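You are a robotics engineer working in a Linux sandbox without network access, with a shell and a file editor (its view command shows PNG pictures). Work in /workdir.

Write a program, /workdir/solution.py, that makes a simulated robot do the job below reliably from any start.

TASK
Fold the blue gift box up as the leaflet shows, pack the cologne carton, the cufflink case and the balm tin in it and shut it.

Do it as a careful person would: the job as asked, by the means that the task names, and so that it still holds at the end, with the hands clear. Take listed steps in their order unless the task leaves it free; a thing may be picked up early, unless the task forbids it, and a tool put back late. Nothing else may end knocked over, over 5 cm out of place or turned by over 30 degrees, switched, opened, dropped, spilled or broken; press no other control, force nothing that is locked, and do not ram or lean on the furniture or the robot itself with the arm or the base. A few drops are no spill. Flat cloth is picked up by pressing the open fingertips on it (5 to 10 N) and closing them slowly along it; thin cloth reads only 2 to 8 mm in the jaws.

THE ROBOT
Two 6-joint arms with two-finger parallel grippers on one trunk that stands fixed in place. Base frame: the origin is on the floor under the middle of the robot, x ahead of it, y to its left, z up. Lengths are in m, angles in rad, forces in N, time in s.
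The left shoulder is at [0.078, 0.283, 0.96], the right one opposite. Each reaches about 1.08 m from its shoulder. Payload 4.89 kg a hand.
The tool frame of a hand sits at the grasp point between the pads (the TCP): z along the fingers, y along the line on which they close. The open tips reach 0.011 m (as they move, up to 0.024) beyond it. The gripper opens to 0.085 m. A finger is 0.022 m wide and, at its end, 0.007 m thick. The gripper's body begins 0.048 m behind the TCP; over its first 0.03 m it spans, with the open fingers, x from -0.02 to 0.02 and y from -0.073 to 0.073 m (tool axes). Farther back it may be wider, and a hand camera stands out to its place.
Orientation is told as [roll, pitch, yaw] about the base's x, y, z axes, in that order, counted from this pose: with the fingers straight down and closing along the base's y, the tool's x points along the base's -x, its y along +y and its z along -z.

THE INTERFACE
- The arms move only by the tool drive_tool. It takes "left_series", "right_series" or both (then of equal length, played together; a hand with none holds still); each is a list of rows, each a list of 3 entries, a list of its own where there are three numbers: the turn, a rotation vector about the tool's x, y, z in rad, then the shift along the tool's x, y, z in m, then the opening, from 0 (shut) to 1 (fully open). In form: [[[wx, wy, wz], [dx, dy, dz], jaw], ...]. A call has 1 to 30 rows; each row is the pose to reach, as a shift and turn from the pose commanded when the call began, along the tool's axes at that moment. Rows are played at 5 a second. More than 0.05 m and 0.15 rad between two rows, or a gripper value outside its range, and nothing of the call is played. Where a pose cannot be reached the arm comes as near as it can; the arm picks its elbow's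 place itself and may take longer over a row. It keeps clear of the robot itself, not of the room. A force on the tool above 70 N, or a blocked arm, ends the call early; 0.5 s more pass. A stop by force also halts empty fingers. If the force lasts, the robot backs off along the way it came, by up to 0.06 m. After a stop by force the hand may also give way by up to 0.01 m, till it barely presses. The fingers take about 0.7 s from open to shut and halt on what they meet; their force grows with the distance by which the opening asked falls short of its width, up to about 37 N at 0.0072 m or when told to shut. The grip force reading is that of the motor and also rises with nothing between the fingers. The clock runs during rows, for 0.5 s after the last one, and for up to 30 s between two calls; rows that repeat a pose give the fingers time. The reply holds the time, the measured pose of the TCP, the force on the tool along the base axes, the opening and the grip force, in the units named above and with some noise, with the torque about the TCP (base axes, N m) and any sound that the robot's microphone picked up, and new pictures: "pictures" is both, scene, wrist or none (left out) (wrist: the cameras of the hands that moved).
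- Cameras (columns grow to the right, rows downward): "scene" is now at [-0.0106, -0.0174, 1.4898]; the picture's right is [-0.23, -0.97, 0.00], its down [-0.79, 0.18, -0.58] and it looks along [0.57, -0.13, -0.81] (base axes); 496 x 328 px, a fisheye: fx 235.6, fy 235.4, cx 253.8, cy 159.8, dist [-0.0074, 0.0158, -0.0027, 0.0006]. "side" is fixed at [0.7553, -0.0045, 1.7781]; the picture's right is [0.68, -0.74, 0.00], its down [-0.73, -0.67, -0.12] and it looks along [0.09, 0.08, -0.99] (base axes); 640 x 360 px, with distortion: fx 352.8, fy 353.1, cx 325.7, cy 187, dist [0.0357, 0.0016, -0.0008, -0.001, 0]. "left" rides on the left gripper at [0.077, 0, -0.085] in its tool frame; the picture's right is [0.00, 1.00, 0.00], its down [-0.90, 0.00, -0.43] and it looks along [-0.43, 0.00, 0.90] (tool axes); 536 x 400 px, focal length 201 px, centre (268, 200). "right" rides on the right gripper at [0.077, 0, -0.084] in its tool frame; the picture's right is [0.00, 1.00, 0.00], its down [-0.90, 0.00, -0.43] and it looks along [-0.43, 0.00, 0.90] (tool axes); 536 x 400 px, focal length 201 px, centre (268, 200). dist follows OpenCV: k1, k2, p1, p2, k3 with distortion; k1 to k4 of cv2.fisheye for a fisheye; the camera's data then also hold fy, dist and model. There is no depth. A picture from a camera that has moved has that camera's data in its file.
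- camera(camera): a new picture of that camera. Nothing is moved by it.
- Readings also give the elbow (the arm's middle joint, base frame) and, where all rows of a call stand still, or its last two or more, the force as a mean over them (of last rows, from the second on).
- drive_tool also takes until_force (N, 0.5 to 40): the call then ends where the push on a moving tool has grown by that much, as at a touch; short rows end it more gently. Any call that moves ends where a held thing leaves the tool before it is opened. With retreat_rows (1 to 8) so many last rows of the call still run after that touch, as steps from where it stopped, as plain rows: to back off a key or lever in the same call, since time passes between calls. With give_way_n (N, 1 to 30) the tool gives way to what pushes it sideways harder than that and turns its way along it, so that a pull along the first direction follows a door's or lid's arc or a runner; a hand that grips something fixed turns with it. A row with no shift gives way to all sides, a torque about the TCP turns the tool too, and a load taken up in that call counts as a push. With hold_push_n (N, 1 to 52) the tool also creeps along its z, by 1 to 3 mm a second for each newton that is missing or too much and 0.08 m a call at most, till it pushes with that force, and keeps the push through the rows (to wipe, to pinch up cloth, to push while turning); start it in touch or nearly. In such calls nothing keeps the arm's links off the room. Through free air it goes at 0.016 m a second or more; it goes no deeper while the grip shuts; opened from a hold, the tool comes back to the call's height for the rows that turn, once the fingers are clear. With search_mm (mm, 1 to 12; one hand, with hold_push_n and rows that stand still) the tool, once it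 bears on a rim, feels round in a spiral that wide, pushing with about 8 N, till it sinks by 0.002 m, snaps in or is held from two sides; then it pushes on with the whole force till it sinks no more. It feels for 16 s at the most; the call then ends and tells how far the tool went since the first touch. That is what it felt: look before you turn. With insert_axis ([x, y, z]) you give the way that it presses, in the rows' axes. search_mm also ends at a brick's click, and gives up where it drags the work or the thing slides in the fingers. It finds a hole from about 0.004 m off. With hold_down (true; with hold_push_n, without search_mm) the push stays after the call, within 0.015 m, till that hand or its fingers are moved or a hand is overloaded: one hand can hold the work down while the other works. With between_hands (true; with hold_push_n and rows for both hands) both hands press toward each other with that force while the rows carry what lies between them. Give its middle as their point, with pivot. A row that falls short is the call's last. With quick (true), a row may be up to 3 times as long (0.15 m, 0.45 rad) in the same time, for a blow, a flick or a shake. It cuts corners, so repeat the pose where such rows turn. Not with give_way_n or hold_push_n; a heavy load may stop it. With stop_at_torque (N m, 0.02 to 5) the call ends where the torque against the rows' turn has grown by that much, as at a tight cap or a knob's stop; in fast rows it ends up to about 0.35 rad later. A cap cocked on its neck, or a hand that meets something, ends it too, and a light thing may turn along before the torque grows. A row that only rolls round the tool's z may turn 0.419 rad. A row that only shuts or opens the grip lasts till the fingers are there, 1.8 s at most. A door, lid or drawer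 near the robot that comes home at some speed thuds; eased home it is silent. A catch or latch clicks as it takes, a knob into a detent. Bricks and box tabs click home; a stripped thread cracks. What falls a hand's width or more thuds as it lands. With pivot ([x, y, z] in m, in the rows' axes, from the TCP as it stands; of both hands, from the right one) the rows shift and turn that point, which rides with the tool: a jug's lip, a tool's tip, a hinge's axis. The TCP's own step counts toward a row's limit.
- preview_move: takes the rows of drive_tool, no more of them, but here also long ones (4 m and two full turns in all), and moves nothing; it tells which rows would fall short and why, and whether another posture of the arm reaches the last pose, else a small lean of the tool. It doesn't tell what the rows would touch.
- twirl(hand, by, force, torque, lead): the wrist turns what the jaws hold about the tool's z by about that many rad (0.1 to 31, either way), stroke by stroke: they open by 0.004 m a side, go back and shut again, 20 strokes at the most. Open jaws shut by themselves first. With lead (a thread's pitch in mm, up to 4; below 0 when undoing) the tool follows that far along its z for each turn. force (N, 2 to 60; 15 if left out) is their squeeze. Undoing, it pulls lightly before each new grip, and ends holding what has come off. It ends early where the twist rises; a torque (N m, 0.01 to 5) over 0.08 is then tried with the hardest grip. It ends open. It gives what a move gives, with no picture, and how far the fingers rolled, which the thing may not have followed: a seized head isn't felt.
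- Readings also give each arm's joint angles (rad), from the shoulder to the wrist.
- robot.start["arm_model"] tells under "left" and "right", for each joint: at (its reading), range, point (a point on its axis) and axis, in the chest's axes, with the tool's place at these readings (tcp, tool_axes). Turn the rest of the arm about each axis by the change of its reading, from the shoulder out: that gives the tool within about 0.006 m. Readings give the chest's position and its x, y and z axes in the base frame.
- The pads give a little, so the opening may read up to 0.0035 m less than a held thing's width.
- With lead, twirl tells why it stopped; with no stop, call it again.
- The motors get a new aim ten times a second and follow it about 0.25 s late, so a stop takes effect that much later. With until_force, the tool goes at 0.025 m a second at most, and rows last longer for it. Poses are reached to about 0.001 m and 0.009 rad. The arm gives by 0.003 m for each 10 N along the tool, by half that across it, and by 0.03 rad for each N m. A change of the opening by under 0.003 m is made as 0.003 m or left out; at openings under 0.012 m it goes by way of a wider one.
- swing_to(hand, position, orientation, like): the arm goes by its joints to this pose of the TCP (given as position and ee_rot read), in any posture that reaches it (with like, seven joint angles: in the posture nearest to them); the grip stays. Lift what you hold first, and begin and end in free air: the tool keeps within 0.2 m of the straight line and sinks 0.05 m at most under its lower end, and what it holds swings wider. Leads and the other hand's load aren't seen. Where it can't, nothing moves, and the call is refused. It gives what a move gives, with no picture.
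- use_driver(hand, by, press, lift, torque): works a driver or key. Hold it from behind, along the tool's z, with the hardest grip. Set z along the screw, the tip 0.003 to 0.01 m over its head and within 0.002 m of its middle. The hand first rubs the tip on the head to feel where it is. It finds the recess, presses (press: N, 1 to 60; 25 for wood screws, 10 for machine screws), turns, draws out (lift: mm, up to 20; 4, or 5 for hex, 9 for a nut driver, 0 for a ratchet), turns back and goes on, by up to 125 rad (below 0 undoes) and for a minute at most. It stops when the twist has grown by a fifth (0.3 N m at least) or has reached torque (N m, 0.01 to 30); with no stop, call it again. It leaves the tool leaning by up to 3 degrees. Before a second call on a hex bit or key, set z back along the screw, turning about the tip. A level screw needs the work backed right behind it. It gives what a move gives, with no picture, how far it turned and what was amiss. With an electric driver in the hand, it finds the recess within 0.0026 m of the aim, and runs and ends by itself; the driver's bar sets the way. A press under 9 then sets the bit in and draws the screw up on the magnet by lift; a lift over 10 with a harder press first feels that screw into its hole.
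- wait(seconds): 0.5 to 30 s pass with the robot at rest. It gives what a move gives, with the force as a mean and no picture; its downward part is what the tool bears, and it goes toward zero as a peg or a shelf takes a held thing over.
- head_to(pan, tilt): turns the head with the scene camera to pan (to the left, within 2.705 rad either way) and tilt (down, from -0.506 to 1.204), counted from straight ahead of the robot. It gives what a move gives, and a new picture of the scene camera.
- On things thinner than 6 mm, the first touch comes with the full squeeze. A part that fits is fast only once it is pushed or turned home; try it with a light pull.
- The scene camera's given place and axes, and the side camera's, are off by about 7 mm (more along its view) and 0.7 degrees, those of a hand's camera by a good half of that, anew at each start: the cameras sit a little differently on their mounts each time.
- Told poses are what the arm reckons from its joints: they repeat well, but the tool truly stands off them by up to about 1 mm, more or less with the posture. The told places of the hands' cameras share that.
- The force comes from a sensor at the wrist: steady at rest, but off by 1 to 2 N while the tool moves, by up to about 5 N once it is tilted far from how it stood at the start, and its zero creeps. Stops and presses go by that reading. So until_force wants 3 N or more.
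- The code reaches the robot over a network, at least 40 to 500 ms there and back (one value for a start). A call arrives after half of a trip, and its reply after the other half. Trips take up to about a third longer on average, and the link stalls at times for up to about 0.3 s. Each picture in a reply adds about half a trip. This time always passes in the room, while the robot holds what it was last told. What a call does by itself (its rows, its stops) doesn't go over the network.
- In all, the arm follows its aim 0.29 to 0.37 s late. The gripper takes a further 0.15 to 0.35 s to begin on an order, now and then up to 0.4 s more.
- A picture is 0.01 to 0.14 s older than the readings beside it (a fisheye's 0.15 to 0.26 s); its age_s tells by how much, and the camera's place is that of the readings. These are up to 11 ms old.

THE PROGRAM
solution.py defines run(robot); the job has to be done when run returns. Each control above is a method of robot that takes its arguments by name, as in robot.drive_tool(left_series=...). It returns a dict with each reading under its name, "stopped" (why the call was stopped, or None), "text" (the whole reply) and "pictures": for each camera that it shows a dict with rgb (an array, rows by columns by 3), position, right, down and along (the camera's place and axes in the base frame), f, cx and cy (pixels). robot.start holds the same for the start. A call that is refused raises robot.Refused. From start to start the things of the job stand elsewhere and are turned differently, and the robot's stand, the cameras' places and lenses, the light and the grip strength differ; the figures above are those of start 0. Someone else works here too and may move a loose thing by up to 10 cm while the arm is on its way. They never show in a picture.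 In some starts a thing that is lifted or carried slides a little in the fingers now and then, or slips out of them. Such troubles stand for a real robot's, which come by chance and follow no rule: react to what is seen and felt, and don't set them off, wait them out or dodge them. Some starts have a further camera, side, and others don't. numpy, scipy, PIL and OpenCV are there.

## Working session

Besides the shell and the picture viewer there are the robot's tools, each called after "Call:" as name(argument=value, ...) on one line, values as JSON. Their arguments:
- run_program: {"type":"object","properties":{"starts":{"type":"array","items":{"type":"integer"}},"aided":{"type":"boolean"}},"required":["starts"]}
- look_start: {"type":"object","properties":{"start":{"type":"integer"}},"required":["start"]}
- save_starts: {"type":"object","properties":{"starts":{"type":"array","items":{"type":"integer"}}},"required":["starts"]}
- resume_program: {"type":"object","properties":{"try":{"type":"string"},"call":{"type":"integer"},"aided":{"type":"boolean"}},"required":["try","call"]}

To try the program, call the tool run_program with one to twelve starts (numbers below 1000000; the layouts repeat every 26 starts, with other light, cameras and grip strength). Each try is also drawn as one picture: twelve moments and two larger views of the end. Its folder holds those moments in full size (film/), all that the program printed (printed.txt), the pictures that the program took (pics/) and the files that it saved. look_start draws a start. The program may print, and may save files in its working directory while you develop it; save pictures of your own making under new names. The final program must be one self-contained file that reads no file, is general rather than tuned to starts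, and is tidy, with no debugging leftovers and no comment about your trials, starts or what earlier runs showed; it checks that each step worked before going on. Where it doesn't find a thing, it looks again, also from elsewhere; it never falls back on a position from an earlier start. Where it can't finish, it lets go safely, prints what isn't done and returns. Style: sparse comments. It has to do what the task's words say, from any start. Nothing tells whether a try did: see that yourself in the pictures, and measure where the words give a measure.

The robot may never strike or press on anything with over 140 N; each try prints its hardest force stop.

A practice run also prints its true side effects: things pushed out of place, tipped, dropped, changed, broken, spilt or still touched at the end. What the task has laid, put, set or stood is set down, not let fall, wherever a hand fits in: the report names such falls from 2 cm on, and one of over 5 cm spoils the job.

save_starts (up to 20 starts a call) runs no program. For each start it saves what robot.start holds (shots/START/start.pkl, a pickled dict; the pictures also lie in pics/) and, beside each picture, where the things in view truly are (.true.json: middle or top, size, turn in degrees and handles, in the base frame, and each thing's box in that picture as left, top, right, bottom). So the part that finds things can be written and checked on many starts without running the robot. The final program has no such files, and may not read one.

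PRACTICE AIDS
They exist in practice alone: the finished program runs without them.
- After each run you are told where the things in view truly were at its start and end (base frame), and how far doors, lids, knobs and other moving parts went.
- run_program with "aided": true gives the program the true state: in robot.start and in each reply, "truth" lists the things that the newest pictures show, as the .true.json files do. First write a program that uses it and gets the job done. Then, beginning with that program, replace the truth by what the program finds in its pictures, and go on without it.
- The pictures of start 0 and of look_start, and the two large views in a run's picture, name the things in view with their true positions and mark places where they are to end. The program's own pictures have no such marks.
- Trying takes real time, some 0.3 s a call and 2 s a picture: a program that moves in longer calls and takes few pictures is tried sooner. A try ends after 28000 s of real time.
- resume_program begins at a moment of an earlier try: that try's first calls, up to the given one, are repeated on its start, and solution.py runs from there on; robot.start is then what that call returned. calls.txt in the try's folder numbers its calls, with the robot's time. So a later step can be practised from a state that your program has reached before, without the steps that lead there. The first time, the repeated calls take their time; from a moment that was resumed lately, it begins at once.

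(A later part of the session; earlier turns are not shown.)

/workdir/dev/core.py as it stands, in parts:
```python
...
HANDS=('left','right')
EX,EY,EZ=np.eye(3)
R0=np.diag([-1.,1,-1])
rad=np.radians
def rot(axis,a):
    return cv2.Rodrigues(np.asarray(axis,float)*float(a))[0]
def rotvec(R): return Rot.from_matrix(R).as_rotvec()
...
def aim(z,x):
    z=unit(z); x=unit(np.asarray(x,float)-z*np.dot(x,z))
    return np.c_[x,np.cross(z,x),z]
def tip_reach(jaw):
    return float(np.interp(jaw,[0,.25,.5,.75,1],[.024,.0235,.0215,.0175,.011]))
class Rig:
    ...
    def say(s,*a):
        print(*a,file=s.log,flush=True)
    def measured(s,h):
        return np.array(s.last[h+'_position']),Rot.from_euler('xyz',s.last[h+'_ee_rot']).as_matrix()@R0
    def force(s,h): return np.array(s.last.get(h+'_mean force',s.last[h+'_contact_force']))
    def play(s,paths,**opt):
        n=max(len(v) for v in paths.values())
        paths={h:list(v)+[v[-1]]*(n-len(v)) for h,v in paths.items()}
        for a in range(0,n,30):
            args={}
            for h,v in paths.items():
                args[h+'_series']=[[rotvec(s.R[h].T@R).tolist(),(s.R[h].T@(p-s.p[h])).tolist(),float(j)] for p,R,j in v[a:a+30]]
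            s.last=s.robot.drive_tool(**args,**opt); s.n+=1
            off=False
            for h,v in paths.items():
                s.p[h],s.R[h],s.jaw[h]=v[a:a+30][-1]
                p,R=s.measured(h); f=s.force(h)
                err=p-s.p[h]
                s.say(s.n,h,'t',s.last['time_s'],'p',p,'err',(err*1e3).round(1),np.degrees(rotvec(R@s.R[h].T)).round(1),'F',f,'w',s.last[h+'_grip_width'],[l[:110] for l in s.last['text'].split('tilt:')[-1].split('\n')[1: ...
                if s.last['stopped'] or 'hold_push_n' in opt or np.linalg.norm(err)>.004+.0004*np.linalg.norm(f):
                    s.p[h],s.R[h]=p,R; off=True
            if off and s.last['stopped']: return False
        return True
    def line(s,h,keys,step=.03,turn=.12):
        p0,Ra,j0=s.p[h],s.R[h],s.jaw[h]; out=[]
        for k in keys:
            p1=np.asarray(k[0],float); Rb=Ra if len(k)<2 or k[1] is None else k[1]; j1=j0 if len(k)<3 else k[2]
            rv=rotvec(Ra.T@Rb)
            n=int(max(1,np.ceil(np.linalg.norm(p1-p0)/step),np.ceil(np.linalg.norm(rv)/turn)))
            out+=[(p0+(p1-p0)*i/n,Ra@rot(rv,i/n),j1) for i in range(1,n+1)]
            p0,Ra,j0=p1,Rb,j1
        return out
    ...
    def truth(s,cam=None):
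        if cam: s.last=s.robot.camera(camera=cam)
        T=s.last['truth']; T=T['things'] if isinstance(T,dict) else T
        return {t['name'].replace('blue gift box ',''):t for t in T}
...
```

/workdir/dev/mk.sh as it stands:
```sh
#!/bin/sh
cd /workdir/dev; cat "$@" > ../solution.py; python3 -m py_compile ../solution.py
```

Call:
run_program(starts=[5], aided=true)

```text
start 5: the program ran to its end; ended at 26 s after 21 calls; force stops 0; side effects: none; picture: runs/012_start5/film.png
truly, at the start (base frame, m): blue gift box middle [0.58, 0.067, 0.741], turned -6.0 degrees; cologne carton middle [0.882, 0.109, 0.751], turned 85.0 degrees; blue gift box inside top [0.58, 0.068, 0.743], turned -6.0 degrees; cufflink case middle [0.39, 0.048, 0.751], turned -173.0 degrees; balm tin middle [0.824, -0.122, 0.75], turned 165.0 degrees; blue gift box lid middle [0.599, 0.242, 0.741], turned to -0.0 degrees (shut 90.0, open 0.0); blue gift box left lid wing middle [0.493, 0.256, 0.741], turned to 0.0 degrees (shut 90.0, open 0.0); blue gift box lid flap middle [0.607, 0.322, 0.741], turned to -0.0 degrees (shut 90.0, open 0.0); blue gift box back wall middle [0.59, 0.157, 0.741], turned to -0.0 degrees (shut 90.0, open 0.0); blue gift box left back ear middle [0.472, 0.169, 0.741], turned to 0.0 degrees (shut 90.0, open 0.0); blue gift box right lid wing middle [0.705, 0.233, 0.741], turned to 0.0 degrees (shut 90.0, open 0.0); gift box leaflet middle [0.497, 0.549, 0.873], turned -1.0 degrees; blue gift box right back ear middle [0.707, 0.143, 0.741], turned to 0.0 degrees (shut 90.0, open 0.0); blue gift box inner wall middle [0.564, -0.083, 0.741], turned to -0.0 degrees (shut 90.0, open 0.0); blue gift box left side middle [0.462, 0.079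, 0.741], turned to -0.0 degrees (shut 90.0, open 0.0); blue gift box wall top middle [0.567, -0.053, 0.741], turned to -0.0 degrees (shut 90.0, open 0.0)
truly, at the end (base frame, m): blue gift box middle [0.58, 0.067, 0.741], turned -6.0 degrees; cologne carton middle [0.882, 0.109, 0.751], turned 85.0 degrees; blue gift box inside top [0.58, 0.068, 0.743], turned -6.0 degrees; cufflink case middle [0.39, 0.048, 0.751], turned -173.0 degrees; balm tin middle [0.824, -0.122, 0.75], turned 165.0 degrees; blue gift box right lid wing middle [0.705, 0.233, 0.741], turned to 0.0 degrees (shut 90.0, open 0.0); blue gift box right back ear middle [0.707, 0.143, 0.741], turned to 0.0 degrees (shut 90.0, open 0.0); blue gift box lid flap middle [0.607, 0.322, 0.741], turned to -0.0 degrees (shut 90.0, open 0.0); blue gift box lid middle [0.599, 0.242, 0.741], turned to -0.0 degrees (shut 90.0, open 0.0); blue gift box back wall middle [0.59, 0.157, 0.741], turned to -0.0 degrees (shut 90.0, open 0.0); blue gift box right side middle [0.697, 0.054, 0.741], turned to -0.0 degrees (shut 90.0, open 0.0); blue gift box left lid wing middle [0.493, 0.256, 0.741], turned to 0.0 degrees (shut 90.0, open 0.0); blue gift box left back ear middle [0.472, 0.169, 0.741], turned to 0.0 degrees (shut 90.0, open 0.0); blue gift box right front ear middle [0.687, -0.036, 0.741], turned to -0.0 degrees (shut 90.0, open 0.0); blue gift box front wall middle [0.57, -0.024, 0.741], turned to -0.0 degrees (shut 90.0, open 0.0); blue gift box left side middle [0.462, 0.079, 0.741], turned to -0.0 degrees (shut 90.0, open 0.0)
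truly, parts that move: blue gift box lid turns from 90 (shut) to 0 (open) degrees: -0 at the start, -0 to -0 on the way, -0 at the end; blue gift box left lid wing turns from 90 (shut) to 0 (open) degrees: 0 at the start, 0 to 0 on the way, 0 at the end; blue gift box lid flap turns from 90 (shut) to 0 (open) degrees: -0 at the start, -0 to -0 on the way, -0 at the end; blue gift box back wall turns from 90 (shut) to 0 (open) degrees: -0 at the start, -0 to -0 on the way, -0 at the end; blue gift box left back ear turns from 90 (shut) to 0 (open) degrees: 0 at the start, 0 to 0 on the way, 0 at the end; blue gift box right lid wing turns from 90 (shut) to 0 (open) degrees: 0 at the start, 0 to 0 on the way, 0 at the end; blue gift box right back ear turns from 90 (shut) to 0 (open) degrees: 0 at the start, 0 to 0 on the way, 0 at the end; blue gift box inner wall turns from 90 (shut) to 0 (open) degrees: -0 at the start, -0 to -0 on the way, -0 at the end
```

```bash
cd /workdir; dev/lg 110; d=$(ls -d runs/* | tail -1); cp $d/blank.pkl dev/; python3 - <<'E'
import pickle,numpy as np,cv2
c,B,P=pickle.load(open('dev/blank.pkl','rb'))
s=.0003
xs=np.arange(-.16,.16,s); ys=np.arange(-.19,.29,s)
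Y,X=np.meshgrid(ys,xs)
Wp=c+np.stack([X,Y,X*0+.003],-1)@B.T
best=np.full(X.shape,1e9); out=np.zeros(X.shape+(3,),np.uint8)
for p in P:
    d=Wp-p['position']; z=d@p['along']; u=d@p['right']/z*p['f']+p['cx']; v=d@p['down']/z*p['f']+p['cy']
    im=cv2.remap(p['rgb'][:,:,::-1].copy(),(u-.5).astype('f4'),(v-.5).astype('f4'),cv2.INTER_CUBIC)
    cost=np.linalg.norm(d,axis=-1)+10*((v>225)|(v<0)|(u<0)|(u>535))
    m=cost<best; out[m]=im[m]; best[m]=cost[m]
out=cv2.convertScaleAbs(out,alpha=1.3)
for x in np.arange(-.15,.151,.01):
    r=int((x+.16)/s); cv2.line(out,(0,r),(10,r),(0,0,0)); cv2.putText(out,str(round(x*1e3)),(12,r+4),0,.4,(0,0,0))
for y in np.arange(-.18,.281,.02):
    r=int((y+.19)/s); cv2.line(out,(r,0),(r,10),(0,0,0)); cv2.putText(out,str(round(y*1e3)),(r-12,22),0,.4,(0,0,0))
cv2.imwrite('v/a.png',out)
E
```

```text
runs/012_start5
1 right t 2.5 p [ 0.5004 -0.5     1.0498] err [ 0.4  0.  -0.2] [0.2 0.  0. ] F [ 0.3  0.5 -0.2] w 0.0852 
2 left t 6.1 p [ 0.5448 -0.0612  0.7765] err [-0.6 -0.7  0. ] [-0.1  0.1  0.3] F [-0.8 -0.7 -0.4] w 0.0852 
3 left t 8.2 p [ 0.7247 -0.0799  0.7759] err [ 0.3 -0.2 -0.6] [-0.2  0.1  0.2] F [-0.5 -0.7 -0.3] w 0.0852 
4 left t 10.4 p [0.5545 0.0289 0.7762] err [-0.6 -0.1 -0.3] [-0.2 -0.1  0.3] F [-0.5 -0.6  0.2] w 0.0852 
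5 left t 12.4 p [0.7334 0.0098 0.776 ] err [-0.6  0.1 -0.5] [-0.2  0.2  0.2] F [-0.7 -1.2 -0.1] w 0.0852 
6 left t 14.8 p [0.5646 0.1185 0.7763] err [-0.1  0.  -0.2] [-0.2 -0.1  0.3] F [-0.9 -0.8  0.3] w 0.0852 
7 left t 16.9 p [0.7436 0.0995 0.7764] err [-0.1  0.3 -0.1] [-0.2  0.1  0.3] F [-1.7 -0.9  0.4] w 0.0852 
8 left t 19.1 p [0.574  0.2085 0.7761] err [-0.3  0.5 -0.4] [-0.2 -0.1  0.3] F [-0.4 -1.4  0.1] w 0.0852 
9 left t 21.3 p [0.7534 0.1883 0.7759] err [ 0.1 -0.4 -0.6] [-0.1  0.2  0.2] F [-0.7 -1.   0.4] w 0.0852 
10 left t 23.5 p [0.584  0.298  0.7763] err [ 0.1  0.6 -0.2] [-0.3 -0.1  0.3] F [-0.3 -1.4  0. ] w 0.0852 
11 left t 25.7 p [0.7626 0.2777 0.7759] err [-0.3 -0.5 -0.6] [-0.1  0.2  0.2] F [-0.6 -0.7  0.6] w 0.0852 
```

View /workdir/v/a.png

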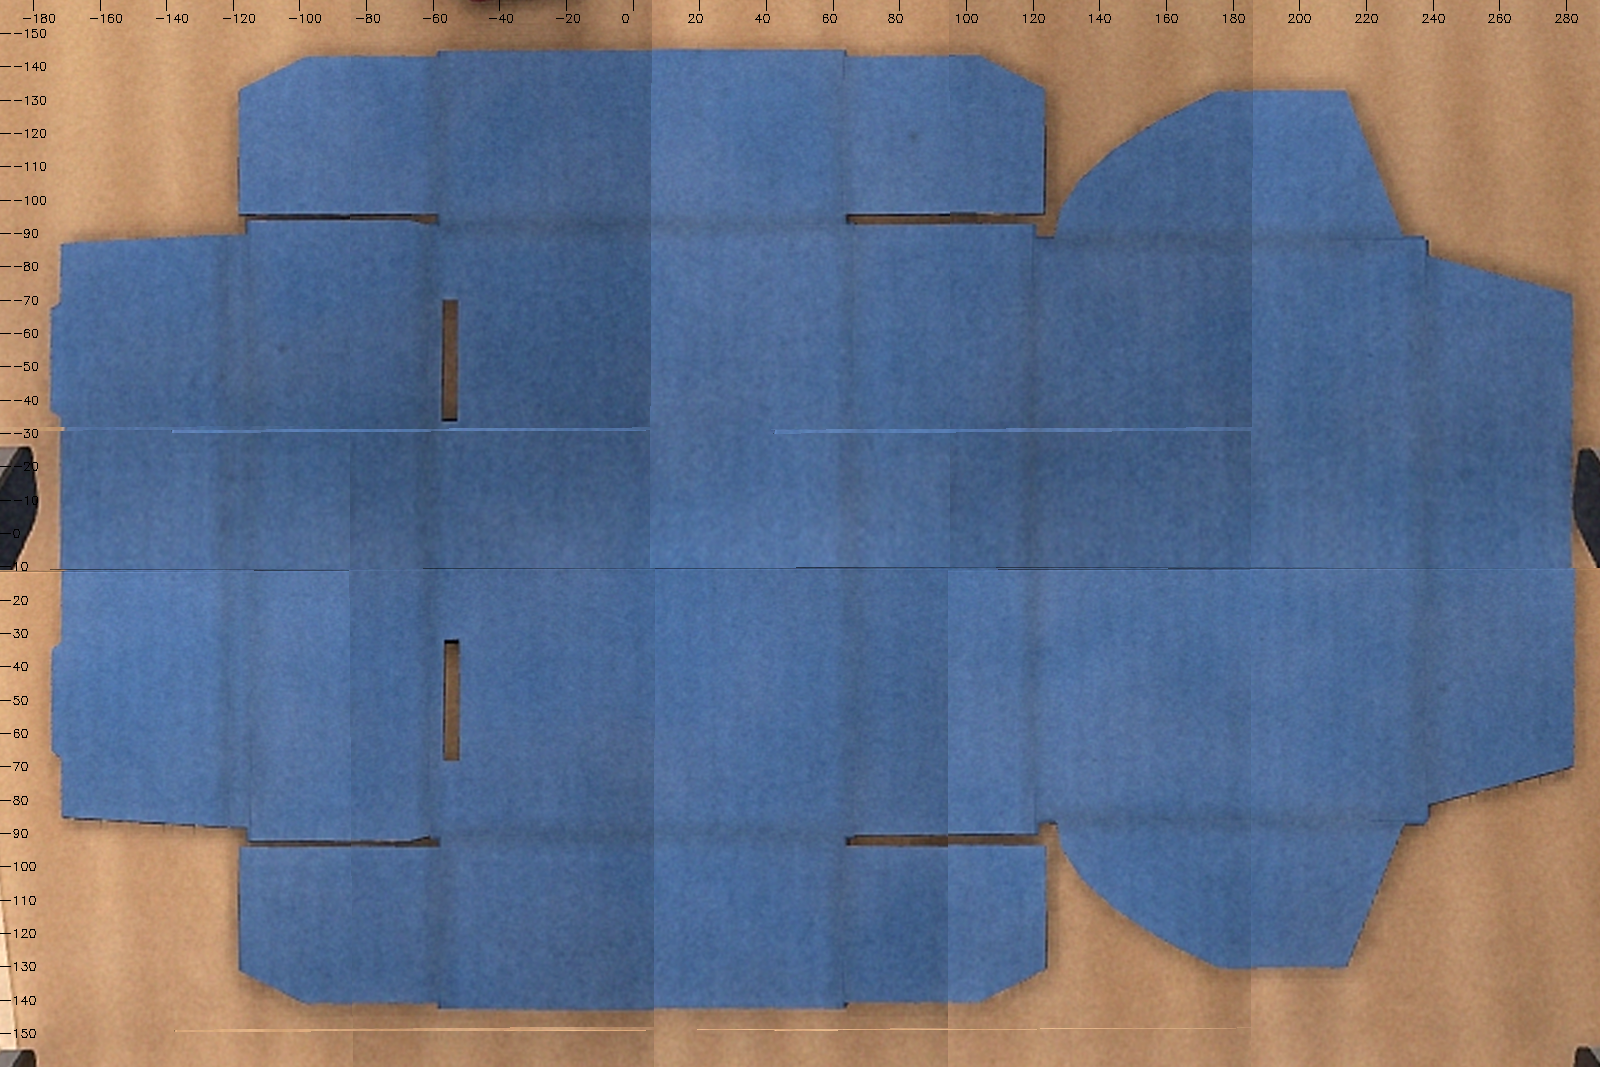

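```bash
cd /workdir
python3 - <<'E'
s=open('dev/core.py').read()
a=s.index("    def play("); b=s.index("    def line(")
s=s[:a]+'''    def play(s,paths,**opt):
        n=max(len(v) for v in paths.values())
        paths={h:list(v)+[v[-1]]*(n-len(v)) for h,v in paths.items()}
        for a in range(0,n,30):
            args={}
            for h,v in paths.items():
                args[h+'_series']=[[rotvec(s.R[h].T@R).tolist(),(s.R[h].T@(p-s.p[h])).tolist(),float(j)] for p,R,j in v[a:a+30]]
            s.last=s.robot.drive_tool(**args,**opt); s.n+=1
            extra=[l[:90] for l in s.last['text'].split('tilt:')[-1].split('\\n')[1:] if 'as was asked' not in l]
            short=False
            for h,v in paths.items():
                s.p[h],s.R[h],s.jaw[h]=v[a:a+30][-1]
                p,R=s.measured(h); f=s.force(h); err=p-s.p[h]; er=rotvec(R@s.R[h].T)
                if s.last['stopped'] or 'hold_push_n' in opt: s.p[h]=p
                elif np.linalg.norm(err)>.004+.0006*np.linalg.norm(f) or np.linalg.norm(er)>.05:
                    s.say('SHORT',s.n,h,(err*1e3).round(1),np.degrees(er).round(1),f); s.p[h],s.R[h]=p,R; short=True
                if s.last['stopped'] and np.linalg.norm(er)>.02: s.R[h]=R
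            if extra: s.say('  !!',s.n,extra)
            if s.last['stopped'] or short: return False
        return True
    def sync(s,h):
        p,R=s.measured(h)
        if np.linalg.norm(p-s.p[h])>.0013: s.p[h]=p
        if np.linalg.norm(rotvec(R@s.R[h].T))>.012: s.R[h]=R
'''+s[b:]
s=s.replace("s.last=s.robot.camera(camera=cam)","s.last=s.robot.camera(camera=cam); s.n+=1")
open('dev/core.py','w').write(s)
E
cat > dev/x.py <<'E'
np.set_printoptions(suppress=True)
def lean(ax=0,ay=0,cam=(-1,0,0)):
    return aim([-np.tan(rad(ax)),-np.tan(rad(ay)),-1],cam)
class X:
    def __init__(s,robot):
        s.g=Rig(robot); s.locate()
    def locate(s):
        T=s.g.truth(); b=T['blue gift box']; s.c=np.r_[b['centre'][:2],.74]
        ax=[(t['axis'],k) for k,t in T.items() if k in('back wall','lid','front wall','wall top','inner wall','lid flap')]
        s.B=rot(EZ,rad(b['yaw']))
    def pose(s,tip,R,jaw=0):
        Rw=s.B@R; return (s.c+s.B@np.asarray(tip,float)-Rw[:,2]*tip_reach(jaw),Rw,jaw)
    def tip(s,h,meas=False):
        p,R=s.g.measured(h) if meas else (s.g.p[h],s.g.R[h])
        return s.B.T@(p+R[:,2]*tip_reach(s.g.jaw[h])-s.c)
    def Rb(s,h): return s.B.T@s.g.R[h]
    def go(s,h,tips,R=None,jaw=None,step=.03,still=0,**opt):
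        R=s.Rb(h) if R is None else R; jaw=s.g.jaw[h] if jaw is None else jaw
        rows=s.g.line(h,[s.pose(t,R,jaw) for t in tips],step)
        return s.g.play({h:rows+rows[-1:]*still},**opt)
    def up(s,h,z=.12):
        t=s.tip(h)
        if t[2]<z: s.go(h,[[t[0],t[1],z]])
        s.g.sync(h)
    def to(s,h,tip,R,jaw=0,z=.12):
        s.up(h,z); s.go(h,[[tip[0],tip[1],max(z,tip[2])]],R,jaw); s.g.sync(h); s.go(h,[tip])
    def touch(s,h,d=.015):
        s.go(h,[s.tip(h)-EZ*d],step=.002,until_force=3); return s.tip(h)
    def rep(s,tag,h=None):
        T=s.g.truth(); b=T.get('blue gift box',{'centre':s.c})
        a=' '.join(f"{a}={b:.0f}" for a,b in sorted((''.join(w[0] for w in k.split()),t['now']) for k,t in T.items() if 'now' in t) if abs(b)>.6)
        s.g.say(s.g.n,tag,*([(s.tip(h,True)*1e3).round().astype(int),(s.B.T@s.g.force(h)).round(1)] if h else []),'| box',(s.B.T@(b['centre']-s.c)*1e3).round().astype(int),b.get('yaw'),b.get('tilt'),a)
    def look(s,cam='side'): s.g.truth(cam)
    def side(s,sg,F='right',K='left',last=(125,135)):
        g=s.g; s.locate(); u=-sg*EX; H=np.array([sg*.0914,0,.0015])
        s.up(F); s.up(K); s.to(K,[-sg*.0,0,.02],lean(0,35)); 
        s.to(F,H-u*(.0536+.011+.01)+EZ*.006,lean()); z0=s.touch(F)[2]
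        tk=s.touch(K); s.go(K,[tk-EZ*.014],step=.003)
        s.go(F,[s.tip(F)+EZ*.0003+u*.004]); g.play({F:[(g.p[F],g.R[F],0)]*8},hold_push_n=10,insert_axis=(s.Rb(F).T@u).tolist())
        s.rep('edge',F); t=s.tip(F); H=t+u*(.0536+.011)+EZ*.0012
        arc=lambda a,r:H-u*(r*np.cos(rad(a))+.011)+EZ*r*np.sin(rad(a))
        s.go(F,[t+u*(.002+.0536*(1-np.cos(rad(a)))+a*4e-5)+EZ*.0536*np.sin(rad(a)) for a in range(0,31,3)]); s.rep('lift',F)
        s.go(F,[arc(45,.036),arc(70,.036)],step=.004); s.rep('under',F)
        s.go(K,[tk-EZ*.008])
        H=H-EY*.04
        s.go(F,[arc(a,.04) for a in range(80,111,10)],lean(0,-10),step=.01); s.rep('110',F)
        for a in last:
            s.go(F,[arc(a,.04)],step=.005,still=2); s.rep(a,F)
        s.go(F,[arc(a,.04) for a in range(120,59,-15)]+[arc(60,.07)],step=.015); s.up(F); s.rep('rel',F)
E
cat > dev/r.py <<'E'
def run(robot):
    x=X(robot)
    x.side(-1,last=(125,132,138,144,150))
    x.side(1,last=(125,132,138))
    x.up('left'); x.look(); x.rep('end')
E
dev/mk.sh core.py x.py r.py
```

```text
(no output)
```

Call:
run_program(starts=[15], aided=true)

```text
start 15: the program ran to its end; ended at 91 s after 41 calls; force stops 0; side effects: none; picture: runs/013_start15/film.png
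truly, at the start (base frame, m): blue gift box middle [0.592, -0.046, 0.741], turned -10.0 degrees; cologne carton middle [0.808, -0.024, 0.751], turned 67.0 degrees; blue gift box inside top [0.592, -0.044, 0.743], turned -10.0 degrees; cufflink case middle [0.386, 0.066, 0.751], turned 143.0 degrees; balm tin middle [0.929, -0.083, 0.75], turned 164.0 degrees; blue gift box inner wall middle [0.566, -0.193, 0.741], turned to -0.0 degrees (shut 90.0, open 0.0); blue gift box wall top middle [0.571, -0.164, 0.741], turned to -0.0 degrees (shut 90.0, open 0.0); blue gift box right front ear middle [0.693, -0.154, 0.741], turned to -0.0 degrees (shut 90.0, open 0.0); blue gift box front wall middle [0.576, -0.135, 0.741], turned to -0.0 degrees (shut 90.0, open 0.0); blue gift box left lid wing middle [0.518, 0.149, 0.741], turned to 0.0 degrees (shut 90.0, open 0.0); blue gift box lid middle [0.622, 0.128, 0.741], turned to -0.0 degrees (shut 90.0, open 0.0); blue gift box left back ear middle [0.491, 0.063, 0.741], turned to 0.0 degrees (shut 90.0, open 0.0); blue gift box lid flap middle [0.636, 0.208, 0.741], turned to -0.0 degrees (shut 90.0, open 0.0); blue gift box back wall middle [0.607, 0.044, 0.741], turned to -0.0 degrees (shut 90.0, open 0.0); blue gift box right side middle [0.708, -0.066, 0.741], turned to -0.0 degrees (shut 90.0, open 0.0); blue gift box left front ear middle [0.46, -0.114, 0.741], turned to -0.0 degrees (shut 90.0, open 0.0)
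truly, at the end (base frame, m): blue gift box middle [0.596, -0.046, 0.742], turned -10.0 degrees; cologne carton middle [0.808, -0.024, 0.751], turned 67.0 degrees; blue gift box inside top [0.597, -0.045, 0.743], turned -10.0 degrees; cufflink case middle [0.386, 0.066, 0.751], turned 143.0 degrees; balm tin middle [0.929, -0.083, 0.75], turned 164.0 degrees; blue gift box right side middle [0.707, -0.065, 0.758], turned to 39.2 degrees (shut 90.0, open 0.0); blue gift box right front ear middle [0.692, -0.154, 0.758], turned to 0.0 degrees (shut 90.0, open 0.0); blue gift box back wall middle [0.611, 0.043, 0.742], turned to 0.0 degrees (shut 90.0, open 0.0); blue gift box front wall middle [0.581, -0.136, 0.742], turned to 0.1 degrees (shut 90.0, open 0.0); blue gift box left side middle [0.48, -0.027, 0.746], turned to 10.5 degrees (shut 90.0, open 0.0); blue gift box right back ear middle [0.722, 0.024, 0.758], turned to 0.1 degrees (shut 90.0, open 0.0); blue gift box wall top middle [0.576, -0.165, 0.742], turned to -0.0 degrees (shut 90.0, open 0.0); blue gift box left back ear middle [0.495, 0.062, 0.746], turned to 0.0 degrees (shut 90.0, open 0.0); blue gift box left front ear middle [0.465, -0.115, 0.746], turned to 0.0 degrees (shut 90.0, open 0.0); blue gift box lid middle [0.626, 0.128, 0.742], turned to -0.0 degrees (shut 90.0, open 0.0); blue gift box inner wall middle [0.571, -0.194, 0.742], turned to -0.0 degrees (shut 90.0, open 0.0)
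truly, parts that move: blue gift box inner wall turns from 90 (shut) to 0 (open) degrees: -0 at the start, -0 to -0 on the way, -0 at the end; blue gift box wall top turns from 90 (shut) to 0 (open) degrees: -0 at the start, -0 to -0 on the way, -0 at the end; blue gift box right front ear turns from 90 (shut) to 0 (open) degrees: -0 at the start, -0 to -0 on the way, 0 at the end; blue gift box front wall turns from 90 (shut) to 0 (open) degrees: -0 at the start, -0 to 0.1 on the way, 0.1 at the end; blue gift box left lid wing turns from 90 (shut) to 0 (open) degrees: 0 at the start, 0 to 0 on the way, 0 at the end; blue gift box lid turns from 90 (shut) to 0 (open) degrees: -0 at the start, -0 to -0 on the way, -0 at the end; blue gift box left back ear turns from 90 (shut) to 0 (open) degrees: 0 at the start, 0 to 0 on the way, 0 at the end; blue gift box lid flap turns from 90 (shut) to 0 (open) degrees: -0 at the start, -0 to -0 on the way, -0 at the end
```

```bash
cd /workdir; dev/lg
```

```text
runs/013_start15
9 edge [-153    0    1] [-5.5  0.3  0.9] | box [2 0 1] -10.0 0 
10 lift [-144   -1   27] [-13.8  -0.1   3.3] | box [4 1 1] -9.0 0 ls=30
11 under [-108    0   35] [-0.6 -0.  -0.4] | box [9 2 1] -9.0 0 ls=10
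13 110 [-82 -41  40] [-1.2 -0.  -0.1] | box [7 1 1] -9.0 0 ls=10
14 125 [-73 -40  35] [-0.9  0.1  0.4] | box [7 1 1] -9.0 0 ls=10
15 132 [-69 -40  31] [-0.9  0.2  0.4] | box [6 1 1] -9.0 0 ls=10
16 138 [-66 -40  28] [-1.   0.1  0.4] | box [6 1 1] -9.0 0 ls=10
17 144 [-63 -40  26] [-1.1 -0.   0.2] | box [6 1 1] -9.0 0 ls=10
18 150 [-61 -40  21] [-0.8 -0.1  0.4] | box [6 1 1] -9.0 0 ls=10
20 rel [-131  -40  120] [-0.7 -0.1 -0.3] | box [6 1 1] -9.0 0 ls=10
30 edge [154   0   3] [ 6.6  0.8 -0.3] | box [-1  0  1] -9.0 0 ls=10 rs=2
31 lift [145   0  31] [12.   1.9  4. ] | box [-1  0  1] -9.0 0 ls=10 rs=35
32 under [116   0  52] [11.5 -3.  28.5] | box [-2  0  1] -9.0 0 ls=10 rs=74
34 110 [ 84 -40  39] [-0.5 -0.1  0.3] | box [-2  0  1] -10.0 0 ls=10 rs=39
35 125 [ 74 -40  35] [-0.1 -0.4  0.4] | box [-2  0  1] -10.0 0 ls=10 rs=39
SHORT 36 right [-3.5  0.8 -2.6] [ 0.   0.1 -0.1] [-0.31 -0.11  0.28]
36 132 [ 70 -39  31] [-0.3 -0.2  0.3] | box [-2  0  1] -10.0 0 ls=10 rs=39
37 138 [ 72 -40  31] [-0.5 -0.1  0.1] | box [-2  0  1] -10.0 0 ls=10 rs=39
39 rel [136 -40 120] [-0.9 -0.2 -0.4] | box [-2  0  1] -10.0 0 ls=10 rs=39
41 end | box [-2  0  2] -10.0 0 ls=10 rs=39
```

```bash
cd /workdir; cat > dev/kin.py <<'E'
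SHOULDER={'left':np.array([.06,.42,.96]),'right':np.array([.06,-.42,.96])}
UPPER,FORE,OFFSET,WRIST,TOOL=.425,.392,.134,.1,.242
def chain(a,b,r,n):
    return [np.r_[a+(b-a)*t,r] for t in np.linspace(0,1,n)]
def hand_balls(jaw):
    w,t=.0425*jaw,tip_reach(jaw)
    b=[(0,0,z,.041) for z in(-.085,-.115,-.145,-.18)]+[(.081,0,-.095,.029),(.055,0,-.12,.02),(-.042,0,-.12,.02)]
    for s in(-1,1):
        b+=[(0,s*(w+.002),t-.01,.01),(0,s*(w+.003),t-.028,.011),(0,s*(w+.016),t-.05,.017),(0,s*(.036+w*.55),t-.068,.017),(0,s*(.047+w*.25),-.066,.019)]
    return np.array(b)
def posture(h,p,R):
    """Elbow-up posture of an arm: (slack to its limits, the balls that cover its links)."""
    inner=-1 if h=='left' else 1
    O=SHOULDER[h]; z=R[:,2]; w3=p-z*TOOL; d=w3-O; r=np.hypot(d[0],d[1])
    pan=np.arctan2(d[1],d[0])-inner*np.arcsin(min(1,OFFSET/r))
    out=np.array([np.cos(pan),np.sin(pan),0]); side=np.array([-out[1],out[0],0]); n=inner*side
    a5=np.cross(z,side); bend=np.linalg.norm(a5); a5/=max(bend,1e-6)
    w2=w3-WRIST*a5; w1=w2-.127*n
    u,v=(w1-O)@out,(w1-O)[2]; L=np.hypot(u,v)
    lift=np.arctan2(v,u)+np.arccos(np.clip((UPPER**2+L*L-FORE**2)/(2*UPPER*L),-1,1))
    elbow=O+UPPER*(out*np.cos(lift)+EZ*np.sin(lift))
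    roll=np.arctan2(np.cross(a5,-R[:,0])@z,-R[:,0]@a5)
    slack=min(UPPER+FORE-.008-L,L-.25,(2.95-abs(roll))*.1,(bend-.35)*.2)
    balls=chain(O+.138*n,elbow+.138*n,.055,6)+chain(elbow,elbow+.14*n,.062,3)+chain(elbow+.007*n,w1,.042,8)
    balls+=chain(w1-.02*n,w2,.043,4)+chain(w2-.01*a5,w3,.043,3)+chain(w3-.02*z,w3+.03*z,.043,2)
    return slack,np.array(balls),roll
def balls_of(h,p,R,jaw):
    slack,arm,roll=posture(h,p,R); b=hand_balls(jaw); b[:,:3]=p+b[:,:3]@R.T
    return slack,np.vstack([arm,b])
def gap(a,b):
    return (np.linalg.norm(a[:,None,:3]-b[None,:,:3],axis=2)-a[:,None,3]-b[None,:,3]).min()
E
cat > dev/r.py <<'E'
def run(robot):
    g=Rig(robot); rng=np.random.default_rng(0); out=[]
    for k in range(10):
        RL=lean(rng.uniform(-25,25),rng.uniform(0,45),rot(EZ,rng.uniform(-1.7,1.7))@-EX)
        g.go('right',([.6,-.35,1.0],R0,k%2))
        g.go('left',([.6,.05,.95],RL,k//2%2))
        g.say('L',g.last['left_joint angles'],posture('left',*g.measured('left'))[::2])
        for i in range(14):
            RR=lean(rng.uniform(-25,25),rng.uniform(-35,0),rot(EZ,rng.uniform(-1.7,1.7))@-EX)
            p=np.array([.6,-.22,.95])+rng.uniform(-1,1,3)*[.1,0,.06]; q=np.array([.6,.08,.95])+rng.uniform(-1,1,3)*[.08,0,.03]
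            rows=g.line('right',[(p,RR)],step=1,turn=1)[-3:]; rows+=[(p+(q-p)*t,RR,k%2) for t in np.linspace(.3,1,27)]
            h='right'
            r=robot.preview_move(right_series=[[rotvec(g.R[h].T@R).tolist(),(g.R[h].T@(p-g.p[h])).tolist(),float(j)] for p,R,j in rows])
            out.append(((g.p['left'],g.R['left'],g.jaw['left']),rows,r['text']))
    g.say({k:v for k,v in r.items()})
    pickle.dump(out,open('prev.pkl','wb'))
E
dev/mk.sh core.py kin.py x.py r.py
```

```text
(no output)
```

Call:
run_program(starts=[14])

```text
start 14: the program ran to its end; ended at 56 s after 160 calls; force stops 0; side effects: none; picture: runs/014_start14/film.png
truly, at the start (base frame, m): blue gift box middle [0.758, 0.014, 0.741], turned 4.0 degrees; cologne carton middle [1.007, 0.149, 0.751], turned 158.0 degrees; blue gift box inside top [0.758, 0.016, 0.743], turned 4.0 degrees; cufflink case middle [0.536, 0.042, 0.751], turned -56.0 degrees; balm tin middle [0.976, 0.027, 0.75], turned 172.0 degrees; blue gift box inner wall middle [0.768, -0.136, 0.741], turned to -0.0 degrees (shut 90.0, open 0.0); blue gift box left front ear middle [0.646, -0.084, 0.741], turned to -0.0 degrees (shut 90.0, open 0.0); blue gift box left lid wing middle [0.639, 0.186, 0.741], turned to 0.0 degrees (shut 90.0, open 0.0); blue gift box wall top middle [0.766, -0.106, 0.741], turned to -0.0 degrees (shut 90.0, open 0.0); blue gift box lid flap middle [0.74, 0.271, 0.741], turned to -0.0 degrees (shut 90.0, open 0.0); blue gift box front wall middle [0.764, -0.076, 0.741], turned to -0.0 degrees (shut 90.0, open 0.0); blue gift box lid middle [0.746, 0.19, 0.741], turned to -0.0 degrees (shut 90.0, open 0.0); blue gift box left back ear middle [0.634, 0.096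, 0.741], turned to 0.0 degrees (shut 90.0, open 0.0); blue gift box left side middle [0.64, 0.006, 0.741], turned to 0.0 degrees (shut 90.0, open 0.0); gift box leaflet middle [0.823, 0.547, 0.873], turned 4.0 degrees; blue gift box back wall middle [0.751, 0.105, 0.741], turned to -0.0 degrees (shut 90.0, open 0.0)
truly, at the end (base frame, m): blue gift box middle [0.758, 0.014, 0.741], turned 4.0 degrees; cologne carton middle [1.007, 0.149, 0.751], turned 158.0 degrees; blue gift box inside top [0.758, 0.016, 0.743], turned 4.0 degrees; cufflink case middle [0.536, 0.042, 0.751], turned -56.0 degrees; balm tin middle [0.976, 0.027, 0.75], turned 172.0 degrees; blue gift box left back ear middle [0.634, 0.096, 0.741], turned to 0.0 degrees (shut 90.0, open 0.0); blue gift box left side middle [0.64, 0.006, 0.741], turned to 0.0 degrees (shut 90.0, open 0.0); blue gift box left front ear middle [0.646, -0.084, 0.741], turned to -0.0 degrees (shut 90.0, open 0.0); blue gift box left lid wing middle [0.639, 0.186, 0.741], turned to 0.0 degrees (shut 90.0, open 0.0); blue gift box back wall middle [0.751, 0.105, 0.741], turned to -0.0 degrees (shut 90.0, open 0.0); blue gift box lid middle [0.746, 0.19, 0.741], turned to -0.0 degrees (shut 90.0, open 0.0); blue gift box front wall middle [0.764, -0.076, 0.741], turned to -0.0 degrees (shut 90.0, open 0.0); blue gift box wall top middle [0.766, -0.106, 0.741], turned to -0.0 degrees (shut 90.0, open 0.0); blue gift box inner wall middle [0.768, -0.136, 0.741], turned to -0.0 degrees (shut 90.0, open 0.0); blue gift box lid flap middle [0.74, 0.271, 0.741], turned to -0.0 degrees (shut 90.0, open 0.0); blue gift box right back ear middle [0.869, 0.112, 0.741], turned to 0.0 degrees (shut 90.0, open 0.0)
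truly, parts that move: blue gift box inner wall turns from 90 (shut) to 0 (open) degrees: -0 at the start, -0 to -0 on the way, -0 at the end; blue gift box left front ear turns from 90 (shut) to 0 (open) degrees: -0 at the start, -0 to -0 on the way, -0 at the end; blue gift box left lid wing turns from 90 (shut) to 0 (open) degrees: 0 at the start, 0 to 0 on the way, 0 at the end; blue gift box wall top turns from 90 (shut) to 0 (open) degrees: -0 at the start, -0 to -0 on the way, -0 at the end; blue gift box lid flap turns from 90 (shut) to 0 (open) degrees: -0 at the start, -0 to -0 on the way, -0 at the end; blue gift box front wall turns from 90 (shut) to 0 (open) degrees: -0 at the start, -0 to -0 on the way, -0 at the end; blue gift box lid turns from 90 (shut) to 0 (open) degrees: -0 at the start, -0 to -0 on the way, -0 at the end; blue gift box left back ear turns from 90 (shut) to 0 (open) degrees: 0 at the start, 0 to 0 on the way, 0 at the end
```

```bash
cd /workdir; dev/lg 1500; d=$(ls -d runs/* | tail -1); cp $d/prev.pkl dev/; python3 -c "
import pickle
for o in pickle.load(open('dev/prev.pkl','rb'))[:3]: print(o[2][:500])"
```

```text
runs/014_start14
L [0.305, 0.433, 0.0, 1.546, 1.934, 1.335, -1.25] (np.float64(0.12445797028210143), np.float64(1.250109878765033))
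L [0.246, 0.323, 0.0, 1.869, 2.485, 1.175, 0.511] (np.float64(0.11440969225454795), np.float64(-0.5110380009488851))
L [0.164, 0.407, 0.0, 1.696, 2.04, 0.939, 1.096] (np.float64(0.0913508084099884), np.float64(-1.094774098743817))
L [0.164, 0.354, 0.0, 1.845, 2.347, 0.937, 0.724] (np.float64(0.09134788532527799), np.float64(-0.7239120018299993))
L [0.178, 0.349, 0.0, 1.845, 2.368, 0.981, 0.248] (np.float64(0.09619786499656294), np.float64(-0.24637181053168902))
L [0.168, 0.38, 0.0, 1.758, 2.168, 0.949, -0.787] (np.float64(0.09246094451234586), np.float64(0.7876393666162882))
L [0.328, 0.428, 0.0, 1.553, 1.958, 1.393, 0.691] (np.float64(0.12681412280464763), np.float64(-0.6905419914652654))
L [0.187, 0.333, 0.0, 1.895, 2.491, 1.009, 1.059] (np.float64(0.099219098849462), np.float64(-1.0588921818850683))
L [0.23, 0.494, 0.0, 1.463, 1.723, 1.133, -0.267] (np.float64(0.11101902329262806), np.float64(0.26634290789085996))
L [0.284, 0.51, 0.0, 1.405, 1.691, 1.279, 0.293] (np.float64(0.12155810257317778), np.float64(-0.29411433403711784))
{'stopped': None, 'text': 'every row is in reach', 'every row is in reach': '', 'pictures': {}}
right hand would fall short: row 24, 25, 26, 27, 28, 29 (row 24: the arm would meet the other arm; short by 0.005 m and 0.0 rad; no clear posture reaches the last pose from here; it does with the tool turned by [0.244, -0.035, 0.105] rad about the base axes)
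every row is in reach
right hand would fall short: row 25, 26, 27, 28 (row 25: the arm would meet the other arm; short by 0.007 m and 0.0 rad; no clear posture reaches the last pose from here; it does with the tool turned by [0.209, 0.122, 0.105] rad about the base axes)
```

```bash
cd /workdir; cat dev/core.py dev/kin.py > /tmp/m.py; cat >> /tmp/m.py <<'E'
import re
first=[];ok=[]
for L,rows,t in pickle.load(open('dev/prev.pkl','rb')):
    bl=balls_of('left',*L)[1]
    G=[];idx=[]
    for r in rows:
        br=balls_of('right',*r)[1]
        D=np.linalg.norm(bl[:,None,:3]-br[None,:,:3],axis=2)-bl[:,None,3]-br[None,:,3]
        G.append(D.min()); idx.append(tuple(int(i)-26 for i in np.unravel_index(D.argmin(),D.shape)))
    m=re.search(r'\(row (\d+): ([^;]*); short by ([\d.]+)',t)
    if m:
        k=int(m[1])-1
        if 'other arm' in m[2]: first.append((round(G[k]*1e3+float(m[3])*1e3),idx[k]))
        else: print(m[2],k,posture('right',*rows[k])[::2])
    else: ok.append(round(min(G)*1e3))
print(sorted(first)); print(sorted(ok)[:20])
E
python3 /tmp/m.py
```

```text
[(-50, (1, 0)), (-49, (0, 16)), (-48, (0, 1)), (-46, (1, 5)), (-44, (0, 0)), (-44, (0, 0)), (-44, (0, 6)), (-41, (1, 0)), (-41, (1, 5)), (-41, (16, 0)), (-39, (0, 1)), (-39, (0, 16)), (-38, (3, 4)), (-38, (11, 0)), (-37, (1, 5)), (-35, (1, 0)), (-34, (16, 0)), (-33, (0, 6)), (-33, (6, 1)), (-32, (0, 16)), (-32, (2, 5)), (-31, (5, 1)), (-27, (2, 4)), (-27, (16, 0)), (-25, (0, 0))]
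[-62, -59, -59, -58, -58, -58, -57, -56, -56, -56, -56, -56, -55, -55, -55, -53, -53, -53, -52, -51]
```

```bash
cd /workdir
python3 - <<'E'
s=open('dev/x.py').read()
s=s[:s.index("    def side(")]
s=s.replace("s.g.say(s.g.n,tag,","gp=gap(*[balls_of(k,*s.g.measured(k),s.g.jaw[k])[1] for k in HANDS])\n        s.g.say(s.g.n,tag,*(['GAP%d'%(gp*1e3)] if gp<.02 else []),")
s+='''    def F(s,h): return s.B.T@s.g.force(h)
    def side(s,sg,F='right',K='left',last=(125,135)):
        g=s.g; s.locate(); u=-sg*EX; H=np.array([sg*.0914,0,.0015]); L=.0536
        s.up(F); s.up(K); s.to(K,[-sg*.01,0,.02],lean(0,35))
        s.to(F,H-u*(L+.011+.01)+EZ*.006,lean()); z0=s.touch(F)[2]
        tk=s.touch(K); s.go(K,[tk-EZ*.014],step=.003,still=2); fk=s.F(K); s.rep('hold',K)
        tk=tk-u*.002-fk*[1,1,0]*.0003; s.go(K,[tk-EZ*.015],still=2); s.rep('hold',K)
        t=s.tip(F)+u*.005; f0=s.F(F)
        for i in range(10):
            t=t+u*.002; s.go(F,[t],still=2); f=-(s.F(F)-f0)@u
            if f>4: break
        s.rep('edge',F); t=t+u*(12-f)*.0003
        for seg in([0,2,5,8],[12,16,20],[24,28,32],[36,40,44]):
            s.go(F,[t+u*L*(1-np.cos(rad(a)))+EZ*L*np.sin(rad(a)) for a in seg],still=1); s.rep('lift',F)
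            r=u*np.cos(rad(seg[-1]))-EZ*np.sin(rad(seg[-1])); f=-(s.F(F)-f0)@r
            t=t+r*np.clip((13-f)*.0003,-.002,.002)
        s.go(F,[s.tip(F)-u*.03],step=.01); s.locate(); H[2]+=z0
        arc=lambda a,r:H-u*(r*np.cos(rad(a))+.011)+EZ*r*np.sin(rad(a))
        s.go(K,[s.tip(K)+EZ*.006])
        s.go(F,[arc(0,L+.01)+EZ*.001]); s.rep('rel',F)
        s.go(F,[arc(a,L-.001)-EZ*d for a,d in[(15,.012),(22,.014),(30,.014),(38,.013),(46,.013),(54,.013),(62,.013),(70,.014)]],step=.005); s.rep('push',F)
        H=H-EY*.04
        s.go(F,[arc(a,.04) for a in range(80,111,10)],lean(0,-10),step=.01); s.rep('110',F)
        for a in last:
            s.go(F,[arc(a,.04)],step=.005,still=2); s.rep(a,F)
        if sg>0:
            g.last=g.robot.wait(seconds=20); g.n+=1; s.rep('held',F)
        s.go(F,[arc(a,.04) for a in range(120,59,-15)]+[arc(60,.07)],step=.015); s.up(F); s.rep('rel',F)
'''
open('dev/x.py','w').write(s)
E
cat > dev/r.py <<'E'
def run(robot):
    x=X(robot)
    x.side(-1,last=(125,132,138,144,150))
    x.side(1,last=(125,132,138))
    x.up('left'); x.look(); x.rep('end')
E
dev/mk.sh core.py kin.py x.py r.py
```

```text
(no output)
```

Call:
run_program(starts=[15], aided=true)

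```text
start 15: the program crashed; ended at 142 s after 58 calls; force stops 0; side effects: none; picture: runs/015_start15/film.png
truly, at the start (base frame, m): blue gift box middle [0.592, -0.046, 0.741], turned -10.0 degrees; cologne carton middle [0.808, -0.024, 0.751], turned 67.0 degrees; blue gift box inside top [0.592, -0.044, 0.743], turned -10.0 degrees; cufflink case middle [0.386, 0.066, 0.751], turned 143.0 degrees; balm tin middle [0.929, -0.083, 0.75], turned 164.0 degrees; blue gift box inner wall middle [0.566, -0.193, 0.741], turned to -0.0 degrees (shut 90.0, open 0.0); blue gift box wall top middle [0.571, -0.164, 0.741], turned to -0.0 degrees (shut 90.0, open 0.0); blue gift box right front ear middle [0.693, -0.154, 0.741], turned to -0.0 degrees (shut 90.0, open 0.0); blue gift box front wall middle [0.576, -0.135, 0.741], turned to -0.0 degrees (shut 90.0, open 0.0); blue gift box left lid wing middle [0.518, 0.149, 0.741], turned to 0.0 degrees (shut 90.0, open 0.0); blue gift box lid middle [0.622, 0.128, 0.741], turned to -0.0 degrees (shut 90.0, open 0.0); blue gift box left back ear middle [0.491, 0.063, 0.741], turned to 0.0 degrees (shut 90.0, open 0.0); blue gift box lid flap middle [0.636, 0.208, 0.741], turned to -0.0 degrees (shut 90.0, open 0.0); blue gift box back wall middle [0.607, 0.044, 0.741], turned to -0.0 degrees (shut 90.0, open 0.0); blue gift box right side middle [0.708, -0.066, 0.741], turned to -0.0 degrees (shut 90.0, open 0.0); blue gift box left front ear middle [0.46, -0.114, 0.741], turned to -0.0 degrees (shut 90.0, open 0.0)
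truly, at the end (base frame, m): blue gift box middle [0.597, -0.046, 0.742], turned -10.0 degrees; cologne carton middle [0.808, -0.024, 0.751], turned 67.0 degrees; blue gift box inside top [0.598, -0.044, 0.743], turned -10.0 degrees; cufflink case middle [0.386, 0.066, 0.751], turned 143.0 degrees; balm tin middle [0.929, -0.083, 0.75], turned 164.0 degrees; blue gift box right side middle [0.691, -0.063, 0.768], turned to 82.1 degrees (shut 90.0, open 0.0); blue gift box right front ear middle [0.676, -0.151, 0.768], turned to -0.7 degrees (shut 90.0, open 0.0); blue gift box left side middle [0.504, -0.03, 0.768], turned to 82.9 degrees (shut 90.0, open 0.0); blue gift box back wall middle [0.613, 0.043, 0.742], turned to 0.0 degrees (shut 90.0, open 0.0); blue gift box left back ear middle [0.515, 0.06, 0.767], turned to -9.5 degrees (shut 90.0, open 0.0); blue gift box right back ear middle [0.707, 0.026, 0.768], turned to -0.7 degrees (shut 90.0, open 0.0); blue gift box front wall middle [0.581, -0.136, 0.742], turned to 0.0 degrees (shut 90.0, open 0.0); blue gift box left front ear middle [0.484, -0.117, 0.767], turned to -9.5 degrees (shut 90.0, open 0.0); blue gift box wall top middle [0.576, -0.165, 0.742], turned to -0.0 degrees (shut 90.0, open 0.0); blue gift box inner wall middle [0.571, -0.194, 0.742], turned to -0.0 degrees (shut 90.0, open 0.0); blue gift box lid middle [0.628, 0.127, 0.742], turned to -0.0 degrees (shut 90.0, open 0.0)
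truly, parts that move: blue gift box inner wall turns from 90 (shut) to 0 (open) degrees: -0 at the start, -0 to -0 on the way, -0 at the end; blue gift box wall top turns from 90 (shut) to 0 (open) degrees: -0 at the start, -0 to -0 on the way, -0 at the end; blue gift box right front ear turns from 90 (shut) to 0 (open) degrees: -0 at the start, -6.9 to -0 on the way, -0.7 at the end; blue gift box front wall turns from 90 (shut) to 0 (open) degrees: -0 at the start, -0 to 0.1 on the way, 0 at the end; blue gift box left lid wing turns from 90 (shut) to 0 (open) degrees: 0 at the start, 0 to 0 on the way, 0 at the end; blue gift box lid turns from 90 (shut) to 0 (open) degrees: -0 at the start, -0 to -0 on the way, -0 at the end; blue gift box left back ear turns from 90 (shut) to 0 (open) degrees: 0 at the start, -25.7 to 0 on the way, -9.5 at the end; blue gift box lid flap turns from 90 (shut) to 0 (open) degrees: -0 at the start, -0 to -0 on the way, -0 at the end
Traceback (most recent call last):
  File "solution.py", line 176, in run
    x.up('left'); x.look(); x.rep('end')
                            ~~~~~^^^^^^^
  File "solution.py", line 141, in rep
    gp=gap(*[balls_of(k,*s.g.measured(k),s.g.jaw[k])[1] for k in HANDS])
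                         ~~~~~~~~~~~~^^^
  File "solution.py", line 26, in measured
    return np.array(s.last[h+'_position']),Rot.from_euler('xyz',s.last[h+'_ee_rot']).as_matrix()@R0
                    ~~~~~~^^^^^^^^^^^^^^^
KeyError: 'left_position'
```

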